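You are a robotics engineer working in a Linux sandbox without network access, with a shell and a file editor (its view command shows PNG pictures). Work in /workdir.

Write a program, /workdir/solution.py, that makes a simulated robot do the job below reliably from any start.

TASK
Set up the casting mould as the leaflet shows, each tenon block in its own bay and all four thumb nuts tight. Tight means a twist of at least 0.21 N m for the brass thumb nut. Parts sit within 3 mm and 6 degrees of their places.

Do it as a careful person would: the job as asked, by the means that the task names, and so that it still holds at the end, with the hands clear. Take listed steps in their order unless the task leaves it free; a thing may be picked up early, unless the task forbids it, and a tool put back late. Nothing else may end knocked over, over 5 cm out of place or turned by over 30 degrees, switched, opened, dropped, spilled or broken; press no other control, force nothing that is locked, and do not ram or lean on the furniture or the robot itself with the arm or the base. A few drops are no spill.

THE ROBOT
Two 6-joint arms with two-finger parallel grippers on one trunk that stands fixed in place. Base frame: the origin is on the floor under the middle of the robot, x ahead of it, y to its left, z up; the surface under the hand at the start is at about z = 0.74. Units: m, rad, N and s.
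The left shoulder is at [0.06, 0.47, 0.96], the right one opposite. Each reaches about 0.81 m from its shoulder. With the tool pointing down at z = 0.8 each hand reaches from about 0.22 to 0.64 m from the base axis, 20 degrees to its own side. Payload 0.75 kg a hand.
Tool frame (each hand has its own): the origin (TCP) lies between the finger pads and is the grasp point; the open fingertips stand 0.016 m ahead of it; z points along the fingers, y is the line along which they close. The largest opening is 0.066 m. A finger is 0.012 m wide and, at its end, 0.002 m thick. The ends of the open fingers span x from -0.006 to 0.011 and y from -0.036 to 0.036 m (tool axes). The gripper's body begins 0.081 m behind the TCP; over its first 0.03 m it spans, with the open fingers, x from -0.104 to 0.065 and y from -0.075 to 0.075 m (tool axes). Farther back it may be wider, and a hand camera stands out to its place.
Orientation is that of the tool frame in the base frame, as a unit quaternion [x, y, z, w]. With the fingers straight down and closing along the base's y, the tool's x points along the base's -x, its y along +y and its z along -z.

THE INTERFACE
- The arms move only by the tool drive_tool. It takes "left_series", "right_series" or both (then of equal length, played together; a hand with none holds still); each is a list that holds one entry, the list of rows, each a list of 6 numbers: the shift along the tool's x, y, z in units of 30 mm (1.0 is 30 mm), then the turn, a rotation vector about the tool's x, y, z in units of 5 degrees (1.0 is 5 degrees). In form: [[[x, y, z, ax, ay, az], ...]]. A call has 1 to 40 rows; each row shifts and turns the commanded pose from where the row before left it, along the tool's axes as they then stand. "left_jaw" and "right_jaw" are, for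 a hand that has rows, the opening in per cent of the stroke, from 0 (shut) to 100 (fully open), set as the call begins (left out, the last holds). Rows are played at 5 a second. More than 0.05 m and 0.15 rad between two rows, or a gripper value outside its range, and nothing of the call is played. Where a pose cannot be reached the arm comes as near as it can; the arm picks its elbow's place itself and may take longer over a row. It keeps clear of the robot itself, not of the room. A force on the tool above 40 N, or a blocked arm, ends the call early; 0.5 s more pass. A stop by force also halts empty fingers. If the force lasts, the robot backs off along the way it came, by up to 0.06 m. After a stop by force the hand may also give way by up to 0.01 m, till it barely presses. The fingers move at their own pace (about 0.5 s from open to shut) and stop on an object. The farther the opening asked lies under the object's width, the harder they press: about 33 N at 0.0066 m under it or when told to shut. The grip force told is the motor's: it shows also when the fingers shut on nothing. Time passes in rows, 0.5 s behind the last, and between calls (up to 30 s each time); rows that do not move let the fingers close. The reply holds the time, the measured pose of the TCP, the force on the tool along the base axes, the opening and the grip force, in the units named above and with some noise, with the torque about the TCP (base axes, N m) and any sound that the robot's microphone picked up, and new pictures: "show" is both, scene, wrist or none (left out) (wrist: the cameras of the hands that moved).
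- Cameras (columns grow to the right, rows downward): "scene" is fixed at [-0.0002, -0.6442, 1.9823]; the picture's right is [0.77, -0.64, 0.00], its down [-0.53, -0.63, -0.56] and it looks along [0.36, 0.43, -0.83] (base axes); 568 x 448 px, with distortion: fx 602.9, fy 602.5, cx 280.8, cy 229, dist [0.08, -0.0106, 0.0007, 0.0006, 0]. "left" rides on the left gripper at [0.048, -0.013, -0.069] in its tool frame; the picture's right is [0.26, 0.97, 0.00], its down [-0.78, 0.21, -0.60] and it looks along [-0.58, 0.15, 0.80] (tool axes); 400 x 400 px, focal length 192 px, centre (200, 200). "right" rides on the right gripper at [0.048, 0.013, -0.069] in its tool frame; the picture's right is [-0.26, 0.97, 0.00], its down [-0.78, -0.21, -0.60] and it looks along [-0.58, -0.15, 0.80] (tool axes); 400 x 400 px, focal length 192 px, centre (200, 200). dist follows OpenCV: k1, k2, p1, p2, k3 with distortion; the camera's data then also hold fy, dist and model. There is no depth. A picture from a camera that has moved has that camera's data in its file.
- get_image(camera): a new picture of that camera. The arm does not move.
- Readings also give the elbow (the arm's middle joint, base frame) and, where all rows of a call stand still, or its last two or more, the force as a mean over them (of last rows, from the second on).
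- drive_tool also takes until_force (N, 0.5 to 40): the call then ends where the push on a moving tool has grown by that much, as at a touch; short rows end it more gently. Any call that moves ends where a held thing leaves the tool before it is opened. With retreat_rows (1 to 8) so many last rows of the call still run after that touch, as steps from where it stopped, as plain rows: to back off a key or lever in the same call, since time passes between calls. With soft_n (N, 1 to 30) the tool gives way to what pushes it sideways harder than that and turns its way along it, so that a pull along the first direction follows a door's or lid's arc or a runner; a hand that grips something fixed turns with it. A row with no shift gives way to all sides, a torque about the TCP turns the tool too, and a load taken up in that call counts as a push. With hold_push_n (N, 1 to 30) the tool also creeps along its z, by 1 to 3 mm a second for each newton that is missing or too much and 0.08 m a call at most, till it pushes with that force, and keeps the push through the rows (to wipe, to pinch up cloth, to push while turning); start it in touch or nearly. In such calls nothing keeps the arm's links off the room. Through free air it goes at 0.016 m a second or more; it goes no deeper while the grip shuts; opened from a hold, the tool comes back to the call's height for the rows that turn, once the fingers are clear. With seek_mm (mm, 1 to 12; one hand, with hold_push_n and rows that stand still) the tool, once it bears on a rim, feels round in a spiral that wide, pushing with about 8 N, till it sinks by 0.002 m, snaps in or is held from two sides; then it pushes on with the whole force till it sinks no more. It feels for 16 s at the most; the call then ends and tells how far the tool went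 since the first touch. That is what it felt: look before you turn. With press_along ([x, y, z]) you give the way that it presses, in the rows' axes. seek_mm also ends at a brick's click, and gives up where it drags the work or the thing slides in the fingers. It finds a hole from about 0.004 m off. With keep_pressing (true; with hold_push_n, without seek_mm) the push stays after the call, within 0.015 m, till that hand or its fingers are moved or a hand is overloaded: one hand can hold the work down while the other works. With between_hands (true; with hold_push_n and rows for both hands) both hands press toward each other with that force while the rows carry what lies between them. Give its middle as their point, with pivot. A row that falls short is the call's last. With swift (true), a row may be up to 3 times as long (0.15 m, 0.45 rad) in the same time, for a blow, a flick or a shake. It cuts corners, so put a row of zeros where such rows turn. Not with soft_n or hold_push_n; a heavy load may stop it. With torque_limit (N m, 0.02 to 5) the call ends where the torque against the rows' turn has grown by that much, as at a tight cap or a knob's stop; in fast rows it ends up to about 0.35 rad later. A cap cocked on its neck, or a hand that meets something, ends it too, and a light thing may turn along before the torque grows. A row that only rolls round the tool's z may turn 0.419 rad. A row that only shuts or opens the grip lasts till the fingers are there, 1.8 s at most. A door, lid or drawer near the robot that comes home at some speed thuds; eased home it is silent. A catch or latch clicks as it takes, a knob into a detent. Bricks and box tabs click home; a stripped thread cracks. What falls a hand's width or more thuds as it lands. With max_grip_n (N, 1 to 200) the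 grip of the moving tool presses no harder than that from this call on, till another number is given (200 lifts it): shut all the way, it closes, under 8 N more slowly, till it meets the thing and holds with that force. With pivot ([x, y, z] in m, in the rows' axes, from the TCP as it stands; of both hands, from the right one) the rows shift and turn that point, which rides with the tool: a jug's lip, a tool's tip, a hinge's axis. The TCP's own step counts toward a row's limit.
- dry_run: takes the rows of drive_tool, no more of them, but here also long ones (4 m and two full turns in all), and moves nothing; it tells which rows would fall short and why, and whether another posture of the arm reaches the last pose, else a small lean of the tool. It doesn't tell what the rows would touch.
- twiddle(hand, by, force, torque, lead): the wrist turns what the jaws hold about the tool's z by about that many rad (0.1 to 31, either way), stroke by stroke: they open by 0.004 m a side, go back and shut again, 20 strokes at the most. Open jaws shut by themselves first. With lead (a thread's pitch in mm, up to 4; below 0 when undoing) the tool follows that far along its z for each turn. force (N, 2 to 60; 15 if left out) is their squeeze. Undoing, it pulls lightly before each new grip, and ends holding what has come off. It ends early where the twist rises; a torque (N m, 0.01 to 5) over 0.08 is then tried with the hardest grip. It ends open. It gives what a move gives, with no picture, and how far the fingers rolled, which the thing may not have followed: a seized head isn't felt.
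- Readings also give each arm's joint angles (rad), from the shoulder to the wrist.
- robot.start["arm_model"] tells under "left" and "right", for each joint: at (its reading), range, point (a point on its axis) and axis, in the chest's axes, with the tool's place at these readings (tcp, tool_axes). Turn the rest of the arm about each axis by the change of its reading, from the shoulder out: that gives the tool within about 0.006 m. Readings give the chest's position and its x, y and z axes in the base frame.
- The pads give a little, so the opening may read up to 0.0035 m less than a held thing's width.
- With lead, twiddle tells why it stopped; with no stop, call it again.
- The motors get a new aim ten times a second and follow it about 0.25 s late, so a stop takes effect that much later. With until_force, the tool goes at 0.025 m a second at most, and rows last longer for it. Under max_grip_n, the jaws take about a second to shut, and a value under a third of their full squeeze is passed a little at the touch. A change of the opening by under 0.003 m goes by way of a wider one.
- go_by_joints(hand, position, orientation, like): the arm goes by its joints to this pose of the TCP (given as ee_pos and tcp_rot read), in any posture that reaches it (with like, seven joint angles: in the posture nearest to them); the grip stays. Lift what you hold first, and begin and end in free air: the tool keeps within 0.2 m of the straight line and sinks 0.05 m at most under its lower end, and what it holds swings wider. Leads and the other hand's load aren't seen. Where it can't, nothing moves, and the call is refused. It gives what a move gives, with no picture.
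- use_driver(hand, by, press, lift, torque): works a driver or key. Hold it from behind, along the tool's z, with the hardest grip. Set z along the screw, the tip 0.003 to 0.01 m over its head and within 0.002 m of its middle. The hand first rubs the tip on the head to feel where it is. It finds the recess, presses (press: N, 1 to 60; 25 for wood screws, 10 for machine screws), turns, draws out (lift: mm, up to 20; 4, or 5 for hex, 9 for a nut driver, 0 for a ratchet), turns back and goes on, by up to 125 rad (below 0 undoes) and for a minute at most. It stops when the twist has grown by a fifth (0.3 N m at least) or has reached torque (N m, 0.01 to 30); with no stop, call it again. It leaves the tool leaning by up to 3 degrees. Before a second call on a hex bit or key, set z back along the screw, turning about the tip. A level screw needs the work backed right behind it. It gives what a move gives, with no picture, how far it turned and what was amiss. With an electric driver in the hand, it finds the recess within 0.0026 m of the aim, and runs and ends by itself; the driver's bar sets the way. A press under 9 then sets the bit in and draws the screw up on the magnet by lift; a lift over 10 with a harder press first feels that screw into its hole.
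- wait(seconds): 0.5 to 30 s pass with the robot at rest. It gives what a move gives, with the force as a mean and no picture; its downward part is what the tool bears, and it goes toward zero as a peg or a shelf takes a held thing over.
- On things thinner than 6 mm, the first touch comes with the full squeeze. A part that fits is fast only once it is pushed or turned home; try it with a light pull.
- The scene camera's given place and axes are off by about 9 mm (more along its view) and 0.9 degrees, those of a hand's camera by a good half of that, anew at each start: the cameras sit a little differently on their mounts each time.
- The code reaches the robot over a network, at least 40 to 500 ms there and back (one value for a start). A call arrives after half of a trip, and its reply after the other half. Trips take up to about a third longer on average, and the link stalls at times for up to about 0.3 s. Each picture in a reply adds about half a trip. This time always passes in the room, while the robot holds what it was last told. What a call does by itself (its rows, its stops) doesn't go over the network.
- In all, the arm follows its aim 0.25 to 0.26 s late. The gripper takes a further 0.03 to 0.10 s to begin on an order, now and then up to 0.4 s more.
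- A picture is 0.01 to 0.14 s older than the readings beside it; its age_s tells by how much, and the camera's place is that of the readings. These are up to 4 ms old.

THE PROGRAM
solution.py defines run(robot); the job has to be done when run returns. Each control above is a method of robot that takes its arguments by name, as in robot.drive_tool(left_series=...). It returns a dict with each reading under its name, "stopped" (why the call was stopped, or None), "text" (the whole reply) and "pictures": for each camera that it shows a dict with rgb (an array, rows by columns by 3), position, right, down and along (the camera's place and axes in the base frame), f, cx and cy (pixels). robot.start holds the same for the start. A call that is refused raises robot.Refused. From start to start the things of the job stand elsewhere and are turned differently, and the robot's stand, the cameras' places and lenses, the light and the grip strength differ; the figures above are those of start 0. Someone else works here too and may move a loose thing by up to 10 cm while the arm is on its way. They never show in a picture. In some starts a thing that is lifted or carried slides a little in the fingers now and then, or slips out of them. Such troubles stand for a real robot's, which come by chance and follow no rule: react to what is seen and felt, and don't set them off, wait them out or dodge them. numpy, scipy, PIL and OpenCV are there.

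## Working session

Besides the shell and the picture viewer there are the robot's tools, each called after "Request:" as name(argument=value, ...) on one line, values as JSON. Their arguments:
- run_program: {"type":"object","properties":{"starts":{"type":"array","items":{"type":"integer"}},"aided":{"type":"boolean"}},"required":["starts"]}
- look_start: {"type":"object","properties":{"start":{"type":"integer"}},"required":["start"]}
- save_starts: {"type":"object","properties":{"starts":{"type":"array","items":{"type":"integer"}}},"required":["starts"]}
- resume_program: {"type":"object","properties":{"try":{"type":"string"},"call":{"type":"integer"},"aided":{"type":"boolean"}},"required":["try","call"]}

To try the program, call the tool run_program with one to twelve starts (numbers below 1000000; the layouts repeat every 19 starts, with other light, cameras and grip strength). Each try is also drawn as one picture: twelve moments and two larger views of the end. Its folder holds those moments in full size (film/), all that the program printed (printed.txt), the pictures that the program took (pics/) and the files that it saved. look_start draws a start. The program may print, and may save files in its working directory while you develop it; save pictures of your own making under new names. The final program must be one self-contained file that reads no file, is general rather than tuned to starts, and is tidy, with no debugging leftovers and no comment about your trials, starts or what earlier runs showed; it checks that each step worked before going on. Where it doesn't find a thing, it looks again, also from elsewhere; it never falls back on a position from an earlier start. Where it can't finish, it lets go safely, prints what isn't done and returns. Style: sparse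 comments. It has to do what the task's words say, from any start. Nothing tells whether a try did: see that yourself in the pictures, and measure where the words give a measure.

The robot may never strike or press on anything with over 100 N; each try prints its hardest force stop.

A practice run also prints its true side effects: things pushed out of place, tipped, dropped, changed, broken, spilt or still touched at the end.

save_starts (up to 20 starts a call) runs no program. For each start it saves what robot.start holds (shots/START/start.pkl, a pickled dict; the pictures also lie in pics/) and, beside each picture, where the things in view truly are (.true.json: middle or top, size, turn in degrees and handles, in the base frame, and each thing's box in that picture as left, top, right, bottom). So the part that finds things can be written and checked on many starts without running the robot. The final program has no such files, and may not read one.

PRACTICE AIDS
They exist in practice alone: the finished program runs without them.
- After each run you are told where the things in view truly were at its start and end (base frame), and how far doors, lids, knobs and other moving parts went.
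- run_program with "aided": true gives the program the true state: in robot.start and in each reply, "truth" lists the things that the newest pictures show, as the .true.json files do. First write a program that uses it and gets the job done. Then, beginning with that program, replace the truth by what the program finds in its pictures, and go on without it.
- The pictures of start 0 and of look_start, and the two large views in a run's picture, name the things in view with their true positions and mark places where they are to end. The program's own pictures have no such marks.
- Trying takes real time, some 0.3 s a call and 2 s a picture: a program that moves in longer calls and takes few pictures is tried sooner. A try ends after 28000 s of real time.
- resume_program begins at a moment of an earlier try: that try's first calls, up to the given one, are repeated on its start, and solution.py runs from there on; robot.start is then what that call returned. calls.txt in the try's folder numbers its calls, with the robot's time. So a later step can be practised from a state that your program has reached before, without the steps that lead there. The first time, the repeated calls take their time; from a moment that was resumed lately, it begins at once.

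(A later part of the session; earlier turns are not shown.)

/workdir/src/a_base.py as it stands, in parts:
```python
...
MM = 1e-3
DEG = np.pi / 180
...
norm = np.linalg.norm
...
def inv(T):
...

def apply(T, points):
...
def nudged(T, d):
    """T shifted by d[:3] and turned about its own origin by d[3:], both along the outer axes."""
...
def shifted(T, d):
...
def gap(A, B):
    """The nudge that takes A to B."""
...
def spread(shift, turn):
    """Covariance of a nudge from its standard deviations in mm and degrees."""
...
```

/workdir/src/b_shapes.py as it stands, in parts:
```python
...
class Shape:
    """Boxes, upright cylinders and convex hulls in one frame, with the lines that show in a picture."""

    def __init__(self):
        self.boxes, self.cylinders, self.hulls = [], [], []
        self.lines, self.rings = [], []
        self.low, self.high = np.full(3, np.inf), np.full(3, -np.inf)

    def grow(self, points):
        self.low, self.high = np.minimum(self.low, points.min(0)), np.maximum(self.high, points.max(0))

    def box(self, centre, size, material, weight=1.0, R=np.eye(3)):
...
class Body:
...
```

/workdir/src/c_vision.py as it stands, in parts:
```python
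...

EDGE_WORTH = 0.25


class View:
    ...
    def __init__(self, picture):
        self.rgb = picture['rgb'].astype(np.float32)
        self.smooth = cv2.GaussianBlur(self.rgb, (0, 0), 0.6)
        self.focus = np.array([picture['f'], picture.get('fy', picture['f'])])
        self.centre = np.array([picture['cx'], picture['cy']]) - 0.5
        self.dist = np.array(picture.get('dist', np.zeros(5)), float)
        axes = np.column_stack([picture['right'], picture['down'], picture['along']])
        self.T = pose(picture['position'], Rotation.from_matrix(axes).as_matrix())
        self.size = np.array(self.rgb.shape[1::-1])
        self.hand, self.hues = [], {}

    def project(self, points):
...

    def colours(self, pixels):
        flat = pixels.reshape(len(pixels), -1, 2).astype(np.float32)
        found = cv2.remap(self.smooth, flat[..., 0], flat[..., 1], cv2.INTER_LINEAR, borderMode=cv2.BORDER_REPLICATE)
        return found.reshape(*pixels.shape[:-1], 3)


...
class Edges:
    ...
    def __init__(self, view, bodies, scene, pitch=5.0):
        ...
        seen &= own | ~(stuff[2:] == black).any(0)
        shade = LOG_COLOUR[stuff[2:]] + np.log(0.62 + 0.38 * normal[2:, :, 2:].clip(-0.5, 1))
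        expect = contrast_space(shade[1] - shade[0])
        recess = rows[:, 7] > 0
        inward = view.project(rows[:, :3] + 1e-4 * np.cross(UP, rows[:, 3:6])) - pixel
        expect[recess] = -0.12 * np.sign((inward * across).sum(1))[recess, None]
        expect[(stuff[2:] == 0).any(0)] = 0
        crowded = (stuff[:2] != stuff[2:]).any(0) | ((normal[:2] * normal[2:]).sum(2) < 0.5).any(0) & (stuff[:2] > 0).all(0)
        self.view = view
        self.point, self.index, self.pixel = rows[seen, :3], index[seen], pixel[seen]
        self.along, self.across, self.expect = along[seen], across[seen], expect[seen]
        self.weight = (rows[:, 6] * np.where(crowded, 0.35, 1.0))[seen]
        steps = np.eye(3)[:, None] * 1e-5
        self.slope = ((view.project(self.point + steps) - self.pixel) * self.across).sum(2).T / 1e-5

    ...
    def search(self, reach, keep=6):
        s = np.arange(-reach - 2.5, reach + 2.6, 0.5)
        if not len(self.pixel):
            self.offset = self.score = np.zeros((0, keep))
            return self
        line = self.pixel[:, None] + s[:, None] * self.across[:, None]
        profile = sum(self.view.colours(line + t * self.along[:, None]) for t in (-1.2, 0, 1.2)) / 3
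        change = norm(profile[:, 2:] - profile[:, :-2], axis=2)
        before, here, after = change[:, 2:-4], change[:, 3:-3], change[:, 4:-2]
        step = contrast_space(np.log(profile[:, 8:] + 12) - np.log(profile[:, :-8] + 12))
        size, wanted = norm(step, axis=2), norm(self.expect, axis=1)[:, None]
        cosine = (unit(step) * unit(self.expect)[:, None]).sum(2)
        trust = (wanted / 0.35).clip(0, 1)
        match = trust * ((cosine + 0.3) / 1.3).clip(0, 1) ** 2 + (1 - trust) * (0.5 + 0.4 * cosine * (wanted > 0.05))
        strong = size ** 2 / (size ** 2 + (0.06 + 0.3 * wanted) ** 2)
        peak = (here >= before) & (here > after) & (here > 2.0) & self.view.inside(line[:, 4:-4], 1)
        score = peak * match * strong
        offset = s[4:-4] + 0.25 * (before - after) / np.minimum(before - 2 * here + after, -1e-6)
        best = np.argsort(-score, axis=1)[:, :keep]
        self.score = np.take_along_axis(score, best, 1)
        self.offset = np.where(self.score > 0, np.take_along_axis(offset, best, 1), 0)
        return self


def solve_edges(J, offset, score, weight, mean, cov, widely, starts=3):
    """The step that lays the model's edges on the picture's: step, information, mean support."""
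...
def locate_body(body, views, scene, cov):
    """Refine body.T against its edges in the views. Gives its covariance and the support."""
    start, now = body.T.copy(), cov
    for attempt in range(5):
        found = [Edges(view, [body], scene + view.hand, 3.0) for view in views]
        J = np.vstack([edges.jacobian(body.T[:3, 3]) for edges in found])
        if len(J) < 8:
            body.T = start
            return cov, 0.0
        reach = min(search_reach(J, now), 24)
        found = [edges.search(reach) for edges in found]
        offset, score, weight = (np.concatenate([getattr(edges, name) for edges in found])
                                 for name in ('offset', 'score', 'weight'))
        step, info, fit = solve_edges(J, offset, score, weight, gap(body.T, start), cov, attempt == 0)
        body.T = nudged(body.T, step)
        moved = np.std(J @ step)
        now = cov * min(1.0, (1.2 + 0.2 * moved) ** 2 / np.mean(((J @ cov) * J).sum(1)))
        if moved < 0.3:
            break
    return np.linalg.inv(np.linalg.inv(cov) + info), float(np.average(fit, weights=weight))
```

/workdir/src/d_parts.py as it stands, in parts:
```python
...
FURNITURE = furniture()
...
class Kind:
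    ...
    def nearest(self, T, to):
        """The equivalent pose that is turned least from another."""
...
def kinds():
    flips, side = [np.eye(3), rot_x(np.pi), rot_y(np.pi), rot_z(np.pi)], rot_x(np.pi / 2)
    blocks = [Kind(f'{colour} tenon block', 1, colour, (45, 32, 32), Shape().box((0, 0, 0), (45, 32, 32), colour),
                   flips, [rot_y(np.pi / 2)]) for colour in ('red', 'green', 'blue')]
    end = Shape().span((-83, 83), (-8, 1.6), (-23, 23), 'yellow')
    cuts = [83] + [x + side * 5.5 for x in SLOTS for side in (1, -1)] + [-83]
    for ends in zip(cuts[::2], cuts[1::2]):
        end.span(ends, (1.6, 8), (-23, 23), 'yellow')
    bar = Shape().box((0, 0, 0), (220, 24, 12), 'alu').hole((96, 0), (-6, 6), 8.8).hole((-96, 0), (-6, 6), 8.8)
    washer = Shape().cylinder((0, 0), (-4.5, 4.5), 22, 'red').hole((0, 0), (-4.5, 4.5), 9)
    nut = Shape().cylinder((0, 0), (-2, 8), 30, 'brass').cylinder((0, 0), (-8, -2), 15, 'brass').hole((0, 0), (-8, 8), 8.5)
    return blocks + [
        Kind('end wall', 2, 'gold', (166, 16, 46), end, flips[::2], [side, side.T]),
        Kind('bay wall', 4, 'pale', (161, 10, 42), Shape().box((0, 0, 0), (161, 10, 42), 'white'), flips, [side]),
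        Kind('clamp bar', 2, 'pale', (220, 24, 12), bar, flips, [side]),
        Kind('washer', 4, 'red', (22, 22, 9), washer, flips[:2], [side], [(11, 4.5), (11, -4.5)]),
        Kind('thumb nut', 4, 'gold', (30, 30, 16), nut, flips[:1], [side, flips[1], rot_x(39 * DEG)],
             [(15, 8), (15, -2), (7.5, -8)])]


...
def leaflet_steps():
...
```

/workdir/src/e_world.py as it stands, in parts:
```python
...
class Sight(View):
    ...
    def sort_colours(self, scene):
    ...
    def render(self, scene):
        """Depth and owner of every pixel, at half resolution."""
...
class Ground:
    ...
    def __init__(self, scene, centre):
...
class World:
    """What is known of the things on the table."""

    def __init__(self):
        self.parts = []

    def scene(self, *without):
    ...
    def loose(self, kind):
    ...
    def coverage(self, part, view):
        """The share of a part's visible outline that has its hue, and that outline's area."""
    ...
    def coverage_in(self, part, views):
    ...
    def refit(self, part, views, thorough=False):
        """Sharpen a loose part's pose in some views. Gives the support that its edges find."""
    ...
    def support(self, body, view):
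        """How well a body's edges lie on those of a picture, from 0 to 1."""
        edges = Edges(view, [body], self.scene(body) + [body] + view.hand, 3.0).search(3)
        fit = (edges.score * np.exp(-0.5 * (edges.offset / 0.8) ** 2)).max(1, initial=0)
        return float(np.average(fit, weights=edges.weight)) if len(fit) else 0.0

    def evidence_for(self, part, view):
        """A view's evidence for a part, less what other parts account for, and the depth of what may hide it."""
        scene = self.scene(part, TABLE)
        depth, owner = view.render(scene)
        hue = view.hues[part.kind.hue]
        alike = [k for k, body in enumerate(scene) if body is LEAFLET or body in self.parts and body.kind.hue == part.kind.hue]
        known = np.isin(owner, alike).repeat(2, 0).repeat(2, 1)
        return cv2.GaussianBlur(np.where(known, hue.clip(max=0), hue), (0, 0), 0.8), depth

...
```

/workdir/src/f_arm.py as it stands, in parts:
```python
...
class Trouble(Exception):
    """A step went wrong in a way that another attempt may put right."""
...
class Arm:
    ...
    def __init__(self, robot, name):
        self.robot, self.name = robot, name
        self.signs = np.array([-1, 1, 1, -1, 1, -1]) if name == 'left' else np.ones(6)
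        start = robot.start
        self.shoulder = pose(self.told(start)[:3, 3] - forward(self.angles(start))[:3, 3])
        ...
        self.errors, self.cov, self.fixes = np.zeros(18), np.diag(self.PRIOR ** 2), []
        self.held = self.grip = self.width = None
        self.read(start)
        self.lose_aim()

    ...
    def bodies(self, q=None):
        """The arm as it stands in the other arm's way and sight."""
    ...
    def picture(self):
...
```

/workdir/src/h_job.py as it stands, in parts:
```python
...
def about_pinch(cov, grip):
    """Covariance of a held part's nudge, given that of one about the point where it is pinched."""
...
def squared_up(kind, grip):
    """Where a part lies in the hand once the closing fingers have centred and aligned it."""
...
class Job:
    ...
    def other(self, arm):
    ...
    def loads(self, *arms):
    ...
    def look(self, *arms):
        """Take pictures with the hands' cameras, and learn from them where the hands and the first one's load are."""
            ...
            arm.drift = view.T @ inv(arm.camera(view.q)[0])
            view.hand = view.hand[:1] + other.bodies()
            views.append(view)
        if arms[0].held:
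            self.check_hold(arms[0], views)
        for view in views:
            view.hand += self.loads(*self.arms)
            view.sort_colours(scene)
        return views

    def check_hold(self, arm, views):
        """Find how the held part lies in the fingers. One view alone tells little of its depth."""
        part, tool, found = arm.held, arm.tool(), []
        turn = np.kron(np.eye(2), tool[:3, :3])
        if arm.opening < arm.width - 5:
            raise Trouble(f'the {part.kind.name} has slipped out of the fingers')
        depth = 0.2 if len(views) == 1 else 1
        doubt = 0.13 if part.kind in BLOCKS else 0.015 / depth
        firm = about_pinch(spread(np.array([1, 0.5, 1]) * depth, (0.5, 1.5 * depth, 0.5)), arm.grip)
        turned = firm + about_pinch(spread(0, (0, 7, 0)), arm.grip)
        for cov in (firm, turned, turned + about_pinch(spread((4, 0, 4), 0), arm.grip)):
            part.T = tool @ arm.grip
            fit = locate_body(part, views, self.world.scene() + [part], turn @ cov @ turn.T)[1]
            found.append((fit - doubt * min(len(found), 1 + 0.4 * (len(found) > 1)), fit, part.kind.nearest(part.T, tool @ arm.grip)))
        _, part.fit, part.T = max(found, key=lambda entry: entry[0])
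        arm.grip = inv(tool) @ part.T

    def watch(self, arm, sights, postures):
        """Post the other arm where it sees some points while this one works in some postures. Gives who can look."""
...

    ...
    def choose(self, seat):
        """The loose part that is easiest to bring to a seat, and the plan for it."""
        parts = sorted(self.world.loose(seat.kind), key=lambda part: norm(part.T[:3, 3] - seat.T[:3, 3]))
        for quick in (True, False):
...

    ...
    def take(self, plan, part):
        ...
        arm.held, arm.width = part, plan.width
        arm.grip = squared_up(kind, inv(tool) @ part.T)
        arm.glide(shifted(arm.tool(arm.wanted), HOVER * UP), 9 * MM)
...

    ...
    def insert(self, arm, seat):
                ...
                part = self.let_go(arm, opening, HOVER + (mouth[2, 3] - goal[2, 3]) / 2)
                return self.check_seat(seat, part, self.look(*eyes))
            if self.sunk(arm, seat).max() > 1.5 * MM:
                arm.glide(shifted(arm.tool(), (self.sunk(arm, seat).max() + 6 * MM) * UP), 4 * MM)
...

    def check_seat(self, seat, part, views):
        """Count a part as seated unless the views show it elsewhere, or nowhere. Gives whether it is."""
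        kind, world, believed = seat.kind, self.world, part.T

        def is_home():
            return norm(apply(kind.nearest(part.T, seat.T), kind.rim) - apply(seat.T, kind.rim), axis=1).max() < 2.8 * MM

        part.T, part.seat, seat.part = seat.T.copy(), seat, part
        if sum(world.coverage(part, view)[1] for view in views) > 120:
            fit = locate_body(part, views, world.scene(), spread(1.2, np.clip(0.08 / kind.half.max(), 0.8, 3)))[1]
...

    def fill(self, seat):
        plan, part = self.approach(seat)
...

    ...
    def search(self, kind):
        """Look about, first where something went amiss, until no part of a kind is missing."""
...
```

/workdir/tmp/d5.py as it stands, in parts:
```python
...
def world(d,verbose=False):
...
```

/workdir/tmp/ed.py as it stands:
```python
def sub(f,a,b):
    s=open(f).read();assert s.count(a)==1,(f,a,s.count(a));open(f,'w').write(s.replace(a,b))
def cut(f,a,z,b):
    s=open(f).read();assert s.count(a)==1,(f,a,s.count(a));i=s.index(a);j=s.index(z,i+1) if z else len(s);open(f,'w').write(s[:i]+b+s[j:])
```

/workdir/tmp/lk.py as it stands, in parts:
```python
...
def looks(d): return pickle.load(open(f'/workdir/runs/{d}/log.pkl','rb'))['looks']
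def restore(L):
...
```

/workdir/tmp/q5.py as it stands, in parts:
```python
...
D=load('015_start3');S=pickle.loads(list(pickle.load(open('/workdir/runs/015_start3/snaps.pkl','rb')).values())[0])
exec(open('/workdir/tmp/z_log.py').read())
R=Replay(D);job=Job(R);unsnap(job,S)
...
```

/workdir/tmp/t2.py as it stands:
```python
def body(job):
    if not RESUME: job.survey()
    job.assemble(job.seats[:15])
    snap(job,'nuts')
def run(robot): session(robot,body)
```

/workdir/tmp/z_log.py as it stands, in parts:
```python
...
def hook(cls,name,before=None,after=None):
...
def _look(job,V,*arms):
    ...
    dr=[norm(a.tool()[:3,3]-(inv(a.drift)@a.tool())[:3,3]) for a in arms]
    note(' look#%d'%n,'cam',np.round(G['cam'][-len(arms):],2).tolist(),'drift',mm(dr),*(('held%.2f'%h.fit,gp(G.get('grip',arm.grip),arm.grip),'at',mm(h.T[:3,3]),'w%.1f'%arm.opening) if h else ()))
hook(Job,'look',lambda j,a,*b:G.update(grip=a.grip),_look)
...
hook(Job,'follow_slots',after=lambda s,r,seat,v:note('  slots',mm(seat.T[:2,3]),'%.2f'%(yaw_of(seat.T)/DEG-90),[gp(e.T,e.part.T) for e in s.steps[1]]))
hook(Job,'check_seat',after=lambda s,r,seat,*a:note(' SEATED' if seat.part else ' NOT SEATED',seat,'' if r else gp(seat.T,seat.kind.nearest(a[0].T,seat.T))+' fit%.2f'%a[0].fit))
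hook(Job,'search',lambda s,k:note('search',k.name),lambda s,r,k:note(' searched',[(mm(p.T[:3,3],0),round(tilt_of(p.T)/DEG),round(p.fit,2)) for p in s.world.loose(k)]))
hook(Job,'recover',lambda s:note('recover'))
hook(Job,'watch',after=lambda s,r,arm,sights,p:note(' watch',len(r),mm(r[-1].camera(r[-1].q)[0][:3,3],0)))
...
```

View /workdir/tmp/o.png

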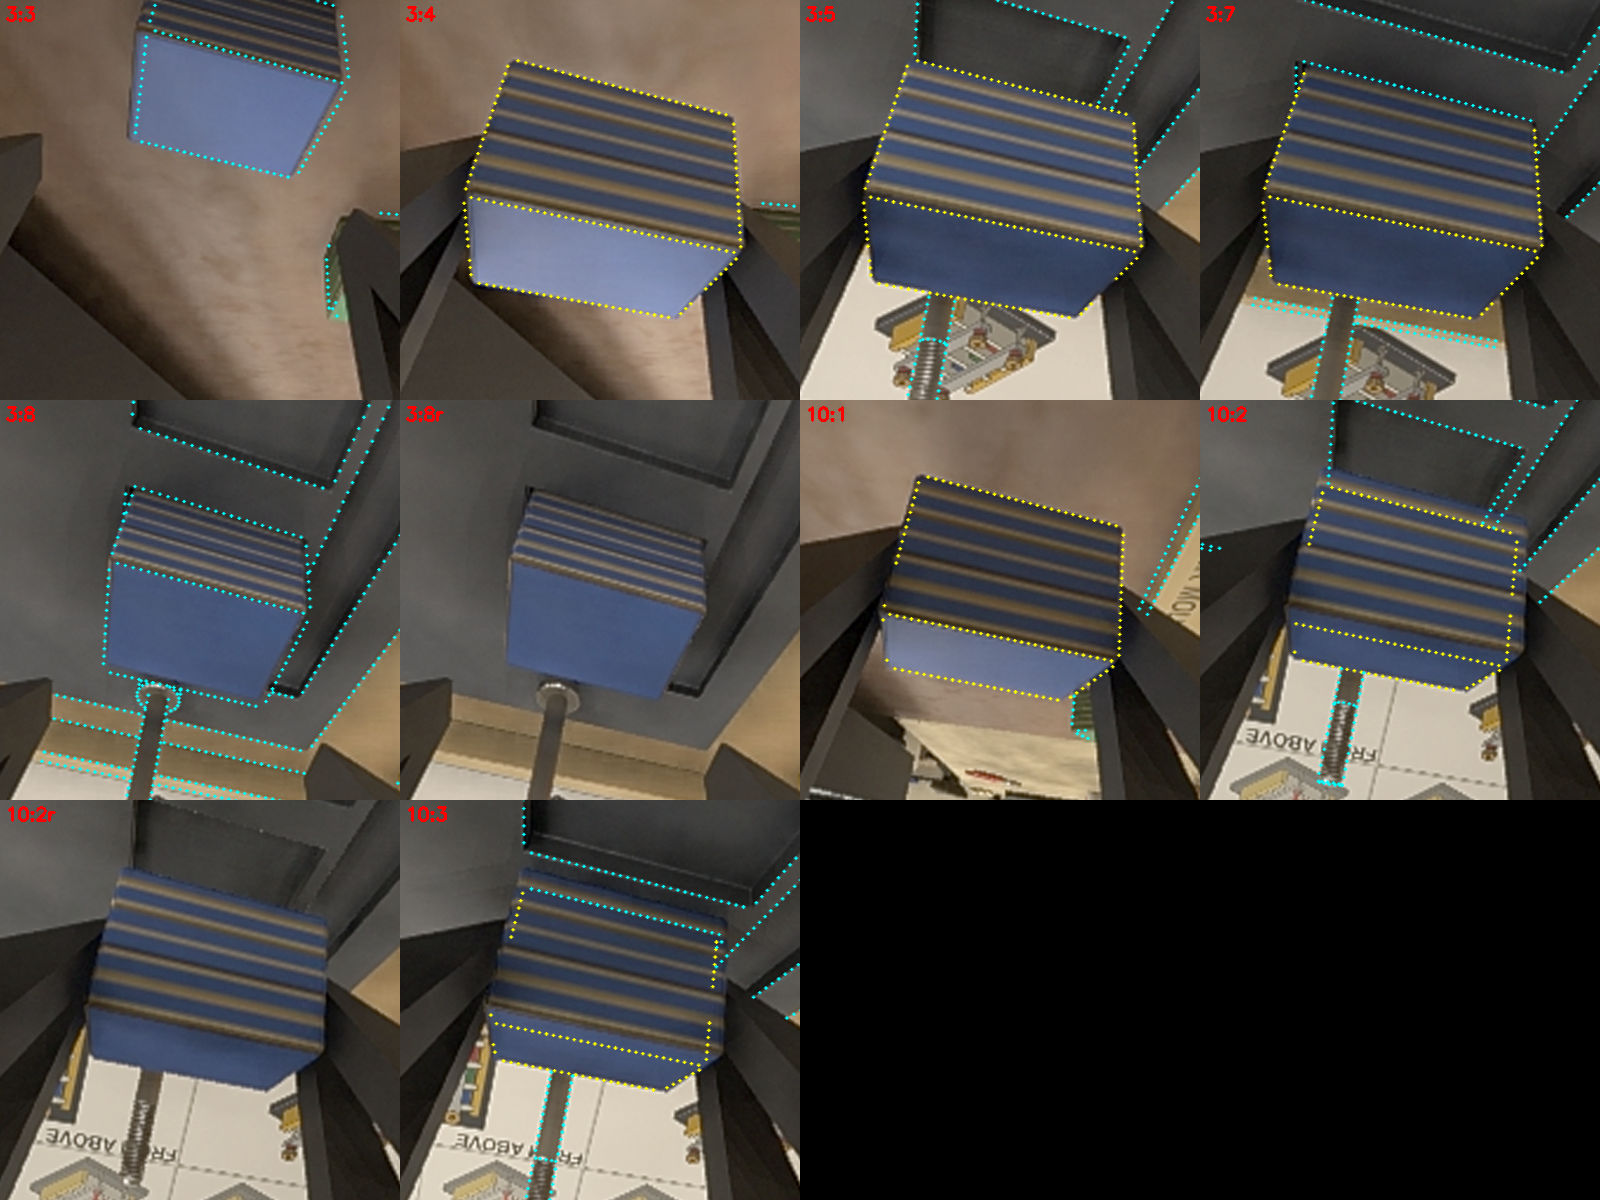

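```bash
cd /workdir && export OPENBLAS_NUM_THREADS=1 && python3 - <<'EOF'
import sys;sys.path.insert(0,'/workdir/tmp')
from ed import *
sub('src/e_world.py','''    def evidence_for(self, part, view):''','''    def judge(self, part, views, fits, poses):
        """Merits of some poses of a part. The plies of a block mimic edges, so for blocks the hue counts most."""
        score, area = np.zeros((2, len(poses)))
        for view in views:
            evidence, depth = self.evidence_for(part, view)
            for k, T in enumerate(poses):
                shown = view.render([Body(part.shape, T)])[0] < depth
                score[k], area[k] = score[k] + evidence[::2, ::2][shown].sum(), area[k] + shown.sum()
        hue = score / max(area.mean(), 30)
        return 0.15 * np.array(fits) + hue if part.kind in BLOCKS else np.array(fits) + 0.1 * hue

    def is_seated(self, part, seat, views):
        """Whether a part is in a seat, as it is unless the views show it elsewhere or not at all."""
        kind, believed, slant = part.kind, part.T, np.clip(0.1 / part.kind.half.max(), 1, 5)
        part.T = seat.T.copy()
        if sum(self.coverage(part, view)[1] for view in views) < 120:
            return True
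        found = []
        for T, cov in ((seat.T, spread((0.7, 0.7, 0.2), 0.3 * slant)), (believed, spread(3, 2 * slant))):
            part.T = T.copy()
            found.append((locate_body(part, views, self.scene(), cov)[1], part.T))
        part.T = found[0][1]
        shown = self.coverage_in(part, views) > 0.45
        if not shown or found[0][0] < 0.25:
            part.T = believed
            found.append((self.refit(part, views, thorough=True), part.T))
        merits = self.judge(part, views, *zip(*found))
        merits[0] += 0.08 if shown else -1
        part.fit, part.T = found[merits.argmax()]
        return shown and norm(apply(kind.nearest(part.T, seat.T), kind.rim) - apply(seat.T, kind.rim), axis=1).max() < 3 * MM

    def evidence_for(self, part, view):''')
cut('src/h_job.py','    def check_seat(','    def fill(','''    def check_seat(self, seat, part, views):
        if self.world.is_seated(part, seat, views):
            part.T, part.seat, seat.part = seat.T.copy(), seat, part
        else:
            part.seat, seat.part, part.views, self.mishap = None, None, views, seat.T[:3, 3]
            if self.world.coverage_in(part, views) < 0.45:
                self.world.parts.remove(part)

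''')
sub('src/h_job.py','''            view.hand = view.hand[:1] + other.bodies()
            views.append(view)
        if arms[0].held:
            self.check_hold(arms[0], views)
        for view in views:
            view.hand += self.loads(*self.arms)
            view.sort_colours(scene)
        return views
''','''            view.hand = view.hand[:1] + other.bodies()
            view.sort_colours(scene + self.loads(*self.arms))
            views.append(view)
        if arms[0].held:
            self.check_hold(arms[0], views)
        for view in views:
            view.hand += self.loads(*self.arms)
        return views
''')
cut('src/h_job.py','''        doubt = 0.13 if''','''        firm = ''','')
cut('src/h_job.py','''            fit = locate_body(part, views, self.world.scene() + [part], turn''','''        arm.grip = inv(tool) @ part.T

    def watch''','''            fit = locate_body(part, views, self.world.scene() + [part], turn @ cov @ turn.T)[1]
            found.append((fit, part.kind.nearest(part.T, tool @ arm.grip)))
        merits = self.world.judge(part, views, *zip(*found)) - 0.015 / depth * np.array([0, 1, 1.4])
        part.fit, part.T = found[merits.argmax()]
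''')
sub('src/h_job.py',"return self.check_seat(seat, part, self.look(*eyes))","self.check_seat(seat, part, self.look(*eyes))\n                return")
sub('src/h_job.py','''        parts = sorted(self.world.loose(seat.kind), key''','''        if not self.world.loose(seat.kind):
            self.search(seat.kind)
        parts = sorted(self.world.loose(seat.kind), key''')
sub('tmp/z_log.py',"'' if r else gp","'' if seat.part else gp")
sub('tmp/z_log.py',"hook(Job,'recover'","hook(World,'judge',after=lambda s,r,p,v,f,T:G.update(J='%s%s'%(np.round(f,2).tolist(),r.round(2).tolist())))\nhook(Job,'recover'")
sub('tmp/z_log.py',"'held%.2f'%h.fit,","'held'+G['J'],")
sub('tmp/z_log.py',"else ' NOT SEATED',seat,","else ' NOT SEATED',seat,G.pop('J',''),")
EOF
./mk.sh tmp/z_log.py tmp/t2.py; cat > tmp/q9.py <<'EOF'
import sys;sys.path.insert(0,'/workdir/tmp')
from lk import *
class A: pass
def hold(d,n,ref,pert=None):
    Ls=looks(d);L=Ls[n];v,parts,held=restore(L);j=Job.__new__(Job);j.world=World();j.world.parts=parts
    a=A();a.held=held;g=Ls[ref]['grip'];a.grip=g if pert is None else nudged(g,np.array(pert)*[MM,MM,MM,DEG,DEG,DEG]);a.tool=lambda:L['tool'];a.opening=a.width=40
    v.sort_colours(FURNITURE+parts+[held]);J=World.judge
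    def jj(s,p,V,f,T):
        r=J(s,p,V,f,T);jj.o=(np.round(f,2),r.round(2));return r
    World.judge=jj;t=time.time();j.check_hold(a,[v]);World.judge=J;e=gap(g,a.grip);print(d,n,pert,jj.o,(e[:3]*1e3).round(1),(e[3:]/DEG).round(1),'%.1fs'%(time.time()-t))
for d,n,r in (('017_start10',2,1),('017_start10',3,1),('017_start3',5,4),('017_start3',7,4),('016_start3',5,4),('016_start4',2,1)):
    for p in (None,(3,0,3,0,0,0),(-3,0,4,0,0,0),(0,0,-5,0,10,0)): hold(d,n,r,p)
L=looks('017_start3')[8];v,parts,_=restore(L);W=World();W.parts=parts;v.sort_colours(W.scene());p=[p for p in parts if p.kind is BLOCKS[2]][0];s=leaflet_steps()[0][0]
print(W.is_seated(p,s,[v]),p.fit,gap(s.T,p.kind.nearest(p.T,s.T)).round(4))
s.T=shifted(s.T,[.004,0,-.002]);print(W.is_seated(p,s,[v]),p.fit,gap(s.T,p.kind.nearest(p.T,s.T)).round(4))
EOF
python3 tmp/q9.py
```

```text
017_start10 2 None (array([0.09, 0.23, 0.43]), array([0.87, 0.89, 0.79])) [-0.1  0.  -0.1] [ 0.2  0.1 -0.1] 0.1s
017_start10 2 (3, 0, 3, 0, 0, 0) (array([0.1 , 0.18, 0.43]), array([0.87, 0.88, 0.75])) [ 3.4 -0.   3.2] [-0.2 -0.4 -0.1] 0.1s
017_start10 2 (-3, 0, 4, 0, 0, 0) (array([0.1 , 0.21, 0.43]), array([0.87, 0.87, 0.84])) [-3.1  0.   3.9] [ 0.  0. -0.] 0.1s
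017_start10 2 (0, 0, -5, 0, 10, 0) (array([0.19, 0.37, 0.54]), array([0.85, 0.82, 0.85])) [-0.4 -0.1 -5.4] [-0.3  9.8 -0.3] 0.1s
017_start10 3 None (array([0.1 , 0.28, 0.5 ]), array([1.01, 1.01, 0.84])) [-0.3 -0.  -0.2] [ 0.   0.3 -0.1] 0.1s
017_start10 3 (3, 0, 3, 0, 0, 0) (array([0.16, 0.26, 0.54]), array([1.06, 1.07, 0.9 ])) [3.2 0.  3.1] [-0.1 -0.2 -0. ] 0.1s
017_start10 3 (-3, 0, 4, 0, 0, 0) (array([0.07, 0.26, 0.54]), array([0.98, 0.98, 0.92])) [-3.2  0.   3.8] [ 0.1  0.2 -0.1] 0.1s
017_start10 3 (0, 0, -5, 0, 10, 0) (array([0.11, 0.37, 0.54]), array([0.91, 0.88, 0.9 ])) [ 0.1 -0.1 -5. ] [-0.1 10.  -0.3] 0.1s
017_start3 5 None (array([0.28, 0.28, 0.39]), array([0.96, 0.96, 0.89])) [ 0.5 -0.   0.5] [-0.1 -0.3 -0.2] 0.1s
017_start3 5 (3, 0, 3, 0, 0, 0) (array([0.14, 0.2 , 0.41]), array([0.96, 0.96, 0.87])) [ 2.5 -0.1  2.7] [-0.2  0.5 -0.1] 0.1s
017_start3 5 (-3, 0, 4, 0, 0, 0) (array([0.2 , 0.29, 0.4 ]), array([0.92, 0.91, 0.96])) [-3.  -0.1  4. ] [-0.  -0.   0.1] 0.1s
017_start3 5 (0, 0, -5, 0, 10, 0) (array([0.26, 0.4 , 0.44]), array([0.83, 0.87, 0.87])) [-0.4  0.  -5.1] [-0.  10.1 -0. ] 0.1s
017_start3 7 None (array([0.34, 0.21, 0.4 ]), array([0.98, 0.95, 0.98])) [ 0.9 -0.1  0.7] [-0.1 -0.3 -0.2] 0.1s
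017_start3 7 (3, 0, 3, 0, 0, 0) (array([0.18, 0.24, 0.45]), array([0.97, 0.99, 1.01])) [ 2.7 -0.1  2.8] [-0.2  0.2 -0.2] 0.1s
017_start3 7 (-3, 0, 4, 0, 0, 0) (array([0.24, 0.26, 0.4 ]), array([0.98, 0.99, 1.08])) [-2.8 -0.   4.2] [0.  0.2 0.2] 0.1s
017_start3 7 (0, 0, -5, 0, 10, 0) (array([0.28, 0.25, 0.44]), array([0.88, 0.87, 0.94])) [-0.2  0.  -5.1] [-0.  10.2  0. ] 0.1s
016_start3 5 None (array([0.26, 0.27, 0.47]), array([0.94, 0.94, 0.9 ])) [ 0.4 -0.   0.5] [-0.  -0.  -0.2] 0.1s
016_start3 5 (3, 0, 3, 0, 0, 0) (array([0.07, 0.18, 0.43]), array([0.95, 0.96, 0.86])) [ 2.8 -0.   3. ] [-0.1  0.   0.1] 0.1s
016_start3 5 (-3, 0, 4, 0, 0, 0) (array([0.18, 0.28, 0.43]), array([0.96, 0.94, 0.92])) [-3.  -0.1  3.9] [-0.1  0.   0.1] 0.1s
016_start3 5 (0, 0, -5, 0, 10, 0) (array([0.28, 0.41, 0.47]), array([0.84, 0.88, 0.89])) [-0.3  0.1 -5.1] [ 0.3 10.1  0. ] 0.1s
016_start4 2 None (array([0.1 , 0.15, 0.39]), array([0.82, 0.8 , 0.87])) [ 0.2 -0.   0.1] [-0.3  0.2 -0.1] 0.1s
016_start4 2 (3, 0, 3, 0, 0, 0) (array([0.21, 0.31, 0.45]), array([0.8 , 0.86, 0.9 ])) [-0.1 -0.1  4.2] [-0.4 -7.6 -0.5] 0.1s
016_start4 2 (-3, 0, 4, 0, 0, 0) (array([0.22, 0.34, 0.39]), array([0.88, 0.92, 0.93])) [-3.1  0.   4.1] [ 0.1 -0.1  0. ] 0.1s
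016_start4 2 (0, 0, -5, 0, 10, 0) (array([0.06, 0.08, 0.42]), array([0.7 , 0.72, 0.82])) [-0.6  0.1  4.1] [0.2 1.4 0.2] 0.1s
True 0.332697077018614 [-0.001 -0.    -0.    -0.004 -0.005 -0.004]
False 0.3343184282748999 [-0.003  0.    -0.    -0.009  0.039  0.001]
```

```bash
cd /workdir && export OPENBLAS_NUM_THREADS=1 && python3 - <<'EOF'
import sys;sys.path.insert(0,'/workdir/tmp')
from ed import *
sub('src/b_shapes.py','''    def __init__(self):
        self.boxes, self.cylinders, self.hulls = [], [], []
''','''    def __init__(self, grain=0.0):
        self.boxes, self.cylinders, self.hulls, self.grain = [], [], [], grain * MM
''')
sub('src/b_shapes.py','''with the lines that show in a picture."""''','''with the lines that show in a picture.

    `grain` is the width in mm of any stripes on the surface."""''')
sub('src/d_parts.py',"Shape().box((0, 0, 0), (45, 32, 32), colour)","Shape(3.4).box((0, 0, 0), (45, 32, 32), colour)")
sub('src/c_vision.py','''        self.hand, self.hues = [], {}
''','''        self.hand, self.hues, self.filtered = [], {}, {1: self.smooth}
''')
sub('src/c_vision.py','''    def colours(self, pixels):
        flat = pixels.reshape(len(pixels), -1, 2).astype(np.float32)
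        found = cv2.remap(self.smooth, flat''','''    def colours(self, pixels, grain=1):
        """Colours at some pixels, with stripes narrower than `grain` pixels wiped out."""
        if grain not in self.filtered:
            kernel = cv2.getStructuringElement(cv2.MORPH_ELLIPSE, (grain, grain))
            self.filtered[grain] = cv2.morphologyEx(cv2.morphologyEx(self.smooth, cv2.MORPH_OPEN, kernel), cv2.MORPH_CLOSE, kernel)
        flat = pixels.reshape(len(pixels), -1, 2).astype(np.float32)
        found = cv2.remap(self.filtered[grain], flat''')
sub('src/c_vision.py','''        self.view = view
''','''        scale = view.focus[0] / depth[seen]
        self.view, self.grain = view, 1 + 2 * int(0.5 * bodies[0].shape.grain * scale.max(initial=0) + 0.25)
        self.slack = np.maximum(SLACK * scale, 1)[:, None]
''')
sub('src/c_vision.py',"EDGE_WORTH = 0.25","EDGE_WORTH = 0.25\nSLACK = 0.8 * MM")
sub('src/c_vision.py',"self.view.colours(line + t * self.along[:, None])","self.view.colours(line + t * self.along[:, None], self.grain)")
sub('src/c_vision.py','''        found = [edges.search(reach) for edges in found]
        offset, score, weight = (np.concatenate([getattr(edges, name) for edges in found])
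                                 for name in ('offset', 'score', 'weight'))
        step, info, fit = solve_edges(J, offset, score,''','''        found = [edges.search(reach) for edges in found]
        offset, score, weight, slack = (np.concatenate([getattr(edges, name) for edges in found])
                                        for name in ('offset', 'score', 'weight', 'slack'))
        step, info, fit = solve_edges(J / slack, offset / slack, score,''')
sub('src/e_world.py',"(edges.offset / 0.8)","(edges.offset / edges.slack / 0.8)")
EOF
./mk.sh tmp/z_log.py tmp/t2.py; python3 tmp/q9.py; python3 - <<'EOF'
import sys;sys.path.insert(0,'/workdir/tmp')
from lk import *
ims=[]
for d,n in (('017_start10',2),('017_start10',0),('017_start3',3),('017_start3',7),('016_start8',0)):
    v,_,_=restore(looks(d)[n]);k=7 if n else 5;v.colours(np.zeros((1,2)),k);ims.append(np.vstack([cv2.convertScaleAbs(a[70:270,100:300,::-1],alpha=1.7) for a in (v.smooth,v.filtered[k])]))
cv2.imwrite('tmp/o.png',cv2.resize(np.hstack(ims),None,fx=1.6,fy=1.6))
EOF
```

```text
017_start10 2 None (array([0.16, 0.28, 0.39]), array([0.83, 0.85, 0.89])) [-0.4  0.  -0.2] [ 0.1  0.  -0.1] 0.1s
017_start10 2 (3, 0, 3, 0, 0, 0) (array([0.09, 0.09, 0.39]), array([0.81, 0.81, 0.9 ])) [ 3. -0.  3.] [-0.1 -0.  -0. ] 0.1s
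017_start10 2 (-3, 0, 4, 0, 0, 0) (array([0.1 , 0.2 , 0.38]), array([0.82, 0.82, 0.94])) [-0.  -0.  -3.7] [-0.  2. -0.] 0.1s
017_start10 2 (0, 0, -5, 0, 10, 0) (array([0.22, 0.35, 0.39]), array([0.83, 0.86, 0.87])) [ 0.3 -0.1 -5. ] [-0.4  9.6  0.3] 0.1s
017_start10 3 None (array([0.16, 0.27, 0.4 ]), array([0.9 , 0.89, 0.98])) [-0.   0.  -0.1] [-0.   0.1 -0. ] 0.1s
017_start10 3 (3, 0, 3, 0, 0, 0) (array([0.13, 0.18, 0.41]), array([0.92, 0.9 , 1.04])) [-0.4 -0.  -3.5] [-0.1  1.5 -0.1] 0.1s
017_start10 3 (-3, 0, 4, 0, 0, 0) (array([0.05, 0.23, 0.4 ]), array([0.85, 0.85, 1.06])) [-0.6 -0.  -3.4] [-0.   1.4 -0.1] 0.1s
017_start10 3 (0, 0, -5, 0, 10, 0) (array([0.18, 0.38, 0.38]), array([0.87, 0.91, 0.85])) [-0.2 -0.1 -5.2] [-0.2  9.8 -0.2] 0.1s
017_start3 5 None (array([0.28, 0.28, 0.29]), array([0.93, 0.93, 0.93])) [0.4 0.  0.2] [-0.  0.  0.] 0.1s
017_start3 5 (3, 0, 3, 0, 0, 0) (array([0.11, 0.12, 0.28]), array([0.9 , 0.9 , 0.93])) [ 2.9 -0.   3. ] [-0. -0.  0.] 0.1s
017_start3 5 (-3, 0, 4, 0, 0, 0) (array([0.21, 0.21, 0.29]), array([0.9, 0.9, 1. ])) [-3.  -0.   3.9] [-0.1 -0.  -0. ] 0.1s
017_start3 5 (0, 0, -5, 0, 10, 0) (array([0.12, 0.24, 0.27]), array([0.88, 0.77, 0.79])) [-0.   0.  -4.9] [ 0.1 10.1  0.2] 0.1s
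017_start3 7 None (array([0.25, 0.26, 0.32]), array([0.96, 0.96, 0.97])) [0.4 0.  0.4] [ 0.1  0.1 -0.2] 0.1s
017_start3 7 (3, 0, 3, 0, 0, 0) (array([0.15, 0.16, 0.31]), array([0.94, 0.95, 1.01])) [ 2.9 -0.   3. ] [-0.1 -0.  -0.1] 0.1s
017_start3 7 (-3, 0, 4, 0, 0, 0) (array([0.25, 0.25, 0.31]), array([0.98, 0.99, 1.07])) [-2.8 -0.   4.1] [-0.   0.1 -0. ] 0.1s
017_start3 7 (0, 0, -5, 0, 10, 0) (array([0.1 , 0.31, 0.24]), array([0.89, 0.82, 0.81])) [ 0.1 -0.  -4.9] [-0.1 10.   0.3] 0.1s
016_start3 5 None (array([0.28, 0.29, 0.3 ]), array([0.93, 0.93, 0.93])) [0.3 0.  0.2] [0. 0. 0.] 0.1s
016_start3 5 (3, 0, 3, 0, 0, 0) (array([0.12, 0.12, 0.29]), array([0.9 , 0.9 , 0.93])) [ 2.9 -0.1  3. ] [-0. -0. -0.] 0.1s
016_start3 5 (-3, 0, 4, 0, 0, 0) (array([0.21, 0.22, 0.29]), array([0.9, 0.9, 1. ])) [-3.1 -0.   3.9] [-0.1 -0.1 -0. ] 0.1s
016_start3 5 (0, 0, -5, 0, 10, 0) (array([0.11, 0.27, 0.25]), array([0.85, 0.82, 0.71])) [ 0.   0.  -4.9] [ 0.2 10.1  0.1] 0.1s
016_start4 2 None (array([0.17, 0.18, 0.46]), array([0.82, 0.82, 0.88])) [ 0.3 -0.   0.1] [-0.3  0.2 -0.2] 0.1s
016_start4 2 (3, 0, 3, 0, 0, 0) (array([0.18, 0.37, 0.46]), array([0.79, 0.86, 0.92])) [-0.6  0.   4.2] [-0.1  1.9  0. ] 0.1s
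016_start4 2 (-3, 0, 4, 0, 0, 0) (array([0.22, 0.38, 0.46]), array([0.89, 0.93, 0.95])) [-3.   0.   4.1] [-0.  0.  0.] 0.1s
016_start4 2 (0, 0, -5, 0, 10, 0) (array([0.12, 0.19, 0.45]), array([0.72, 0.79, 0.85])) [-0.5  0.   4.1] [0. 2. 0.] 0.1s
True 0.3399625138037514 [-0.001 -0.    -0.    -0.008  0.062 -0.011]
False 0.40638852525743285 [-0.002  0.    -0.    -0.011  0.038 -0.003]
```

View /workdir/tmp/o.png

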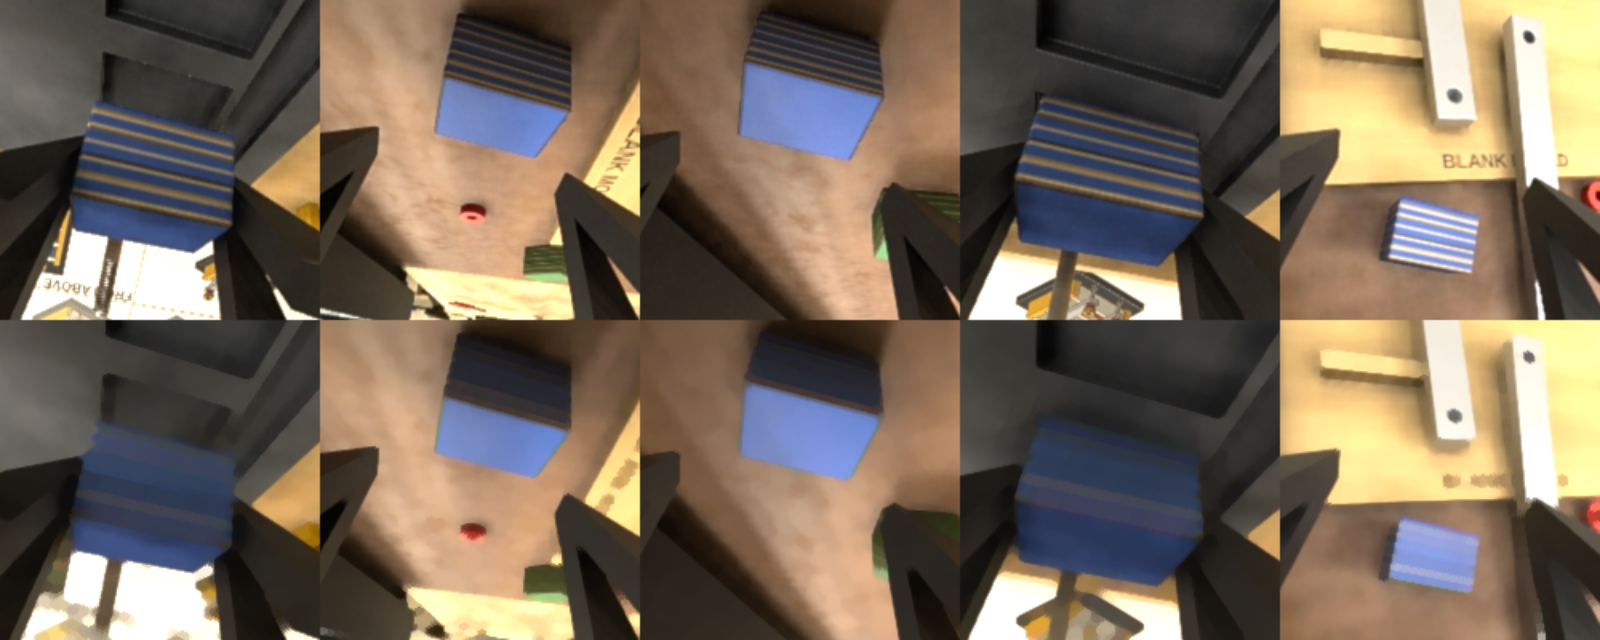

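```bash
cd /workdir && export OPENBLAS_NUM_THREADS=1 && python3 - <<'EOF'
import sys;sys.path.insert(0,'/workdir/tmp')
from ed import *
cut('src/h_job.py','    def check_hold(','    def watch(','''    def check_hold(self, arm, views):
        """Find how the held part lies in the fingers: about as before, turned between the pads, or slid."""
        part, tool, found = arm.held, arm.tool(), []
        turn = np.kron(np.eye(2), tool[:3, :3])
        if arm.opening < arm.width - 5:
            raise Trouble(f'the {part.kind.name} has slipped out of the fingers')
        for shift, angle in ((0.9, 1.0), (1.0, 7), (4.5, 7)):
            part.T = tool @ arm.hold
            cov = about_pinch(spread((shift, 0.4, shift), (0.5, angle, 0.5)), arm.hold)
            fit = locate_body(part, views, self.world.scene() + [part], turn @ cov @ turn.T)[1]
            found.append((fit, part.kind.nearest(part.T, tool @ arm.hold)))
        best = np.argmax(self.world.judge(part, views, *zip(*found)) - np.array([0, 0.06, 0.09]) / len(views) ** 2)
        part.fit, part.T = found[best]
        arm.grip = inv(tool) @ part.T
        if best:
            arm.hold = arm.grip

''')
sub('src/h_job.py',"arm.grip = squared_up(kind","arm.hold = arm.grip = squared_up(kind")
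sub('src/f_arm.py',"self.held = self.grip = self.width = None","self.held = self.hold = self.grip = self.width = None")
sub('src/e_world.py',"""        hue = score / max(area.mean(), 30)
        return 0.15 * np.array(fits) + hue if part.kind in BLOCKS else np.array(fits) + 0.1 * hue
""","""        return fits + score / max(area.mean(), 30) * (0.1 if part.kind.hue in ('pale', 'gold') else 0.5)
""")
sub('src/e_world.py',"Merits of some poses of a part. The plies of a block mimic edges, so for blocks the hue counts most.","Merits of some poses of a part, from the support of their edges and the hue within their outlines.")
sub('tmp/q9.py',"a.tool=","a.hold=a.grip;a.tool=")
EOF
./mk.sh tmp/z_log.py tmp/t2.py; python3 tmp/q9.py | cut -c1-150; (python3 tmp/d5.py 0 1 2 3 4 > tmp/n1.txt 2>&1 &); python3 tmp/d5.py 5 6 7 8 9 10; cat tmp/n1.txt
```

```text
017_start10 2 None (array([0.38, 0.38, 0.39]), array([0.78, 0.78, 0.8 ])) [-0.4 -0.1 -3. ] [ 0.   1.3 -0. ] 0.1s
017_start10 2 (3, 0, 3, 0, 0, 0) (array([0.09, 0.31, 0.39]), array([0.49, 0.71, 0.81])) [ 0.2 -0.3 -4. ] [-0.   2.1 -0.1] 0.1s
017_start10 2 (-3, 0, 4, 0, 0, 0) (array([0.1 , 0.28, 0.39]), array([0.5 , 0.7 , 0.82])) [ 0.2 -0.3 -4. ] [ 0.   2.1 -0.1] 0.1s
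017_start10 2 (0, 0, -5, 0, 10, 0) (array([0.34, 0.39, 0.39]), array([0.74, 0.79, 0.79])) [ 0.9 -0.4 -5.9] [-0.2  7.   0.1] 0.1s
017_start10 3 None (array([0.35, 0.39, 0.41]), array([0.78, 0.82, 0.85])) [-0.2 -0.  -2.3] [-0.2 -2.7 -0. ] 0.1s
017_start10 3 (3, 0, 3, 0, 0, 0) (array([0.15, 0.22, 0.42]), array([0.6 , 0.67, 0.91])) [-0.1 -0.3 -3.9] [-0.   1.6 -0.1] 0.1s
017_start10 3 (-3, 0, 4, 0, 0, 0) (array([0.05, 0.25, 0.42]), array([0.47, 0.66, 0.91])) [-0.3 -0.2 -3.7] [-0.   1.5 -0.1] 0.1s
017_start10 3 (0, 0, -5, 0, 10, 0) (array([0.34, 0.33, 0.38]), array([0.76, 0.75, 0.8 ])) [-1.6 -0.2 -5.6] [ 0.1 11.  -0.2] 0.1s
017_start3 5 None (array([0.29, 0.29, 0.29]), array([0.73, 0.73, 0.73])) [0.5 0.1 0.5] [-0.  -0.3  0. ] 0.1s
017_start3 5 (3, 0, 3, 0, 0, 0) (array([0.28, 0.28, 0.28]), array([0.73, 0.73, 0.73])) [0.4 0.1 1. ] [-0.  -0.5 -0.1] 0.1s
017_start3 5 (-3, 0, 4, 0, 0, 0) (array([0.22, 0.29, 0.29]), array([0.64, 0.75, 0.76])) [0.  0.  2.3] [-0.1 -6.1 -0. ] 0.1s
017_start3 5 (0, 0, -5, 0, 10, 0) (array([0.24, 0.19, 0.26]), array([0.71, 0.59, 0.64])) [ 1.7  0.3 -3.3] [ 0.  10.   0.2] 0.1s
017_start3 7 None (array([0.31, 0.32, 0.32]), array([0.78, 0.79, 0.79])) [ 0.8 -0.   1. ] [ 0.1 -0.5 -0.1] 0.1s
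017_start3 7 (3, 0, 3, 0, 0, 0) (array([0.32, 0.31, 0.31]), array([0.8 , 0.78, 0.78])) [ 1.  -0.   1.2] [ 0.  -1.  -0.1] 0.1s
017_start3 7 (-3, 0, 4, 0, 0, 0) (array([0.28, 0.32, 0.31]), array([0.75, 0.81, 0.8 ])) [-0.4  0.1  2.3] [-0.1 -1.6 -0.1] 0.1s
017_start3 7 (0, 0, -5, 0, 10, 0) (array([0.22, 0.26, 0.36]), array([0.69, 0.68, 0.74])) [ 0.8 -0.1 -2.2] [ 0.1 11.  -0.1] 0.2s
016_start3 5 None (array([0.3, 0.3, 0.3]), array([0.74, 0.74, 0.74])) [0.6 0.1 0.4] [ 0.  -0.1  0. ] 0.1s
016_start3 5 (3, 0, 3, 0, 0, 0) (array([0.32, 0.31, 0.29]), array([0.77, 0.76, 0.74])) [0.5 0.  0.9] [-0.1 -0.5 -0.1] 0.1s
016_start3 5 (-3, 0, 4, 0, 0, 0) (array([0.23, 0.3 , 0.3 ]), array([0.65, 0.76, 0.76])) [ 0.1 -0.   2.2] [-0.1 -5.6 -0.1] 0.1s
016_start3 5 (0, 0, -5, 0, 10, 0) (array([0.17, 0.24, 0.25]), array([0.56, 0.65, 0.59])) [-1.2  0.  -3.1] [ 0.1 17.2 -0. ] 0.1s
016_start4 2 None (array([0.45, 0.46, 0.47]), array([0.88, 0.89, 0.9 ])) [0.1 0.3 3.3] [-0.   0.  -0.2] 0.1s
016_start4 2 (3, 0, 3, 0, 0, 0) (array([0.45, 0.42, 0.46]), array([0.88, 0.84, 0.89])) [0.2 0.2 3.7] [-0.1 -0.5 -0.2] 0.1s
016_start4 2 (-3, 0, 4, 0, 0, 0) (array([0.46, 0.46, 0.46]), array([0.89, 0.89, 0.89])) [-0.6  0.1  4.3] [-0.1  1.4 -0. ] 0.1s
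016_start4 2 (0, 0, -5, 0, 10, 0) (array([0.19, 0.3 , 0.46]), array([0.55, 0.68, 0.85])) [-0.5  0.1  4. ] [-0.1  2.1  0. ] 0.1s
False 0.47412607457898226 [ 0.002  0.001 -0.004 -0.028  0.054 -0.015]
False 0.40638852525743285 [-0.002  0.    -0.    -0.011  0.038 -0.003]
5 [] 14s
6 ['nut t90'] 8s
7 ['washe e1 t0/180 y0'] 7s
8 ['nut t15'] 9s
9 ['nut t23'] 7s
10 [] 7s
0 ['end w e5 t5/0 y-174'] 10s
1 [] 8s
2 [] 10s
3 [] 9s
4 [] 9s
```

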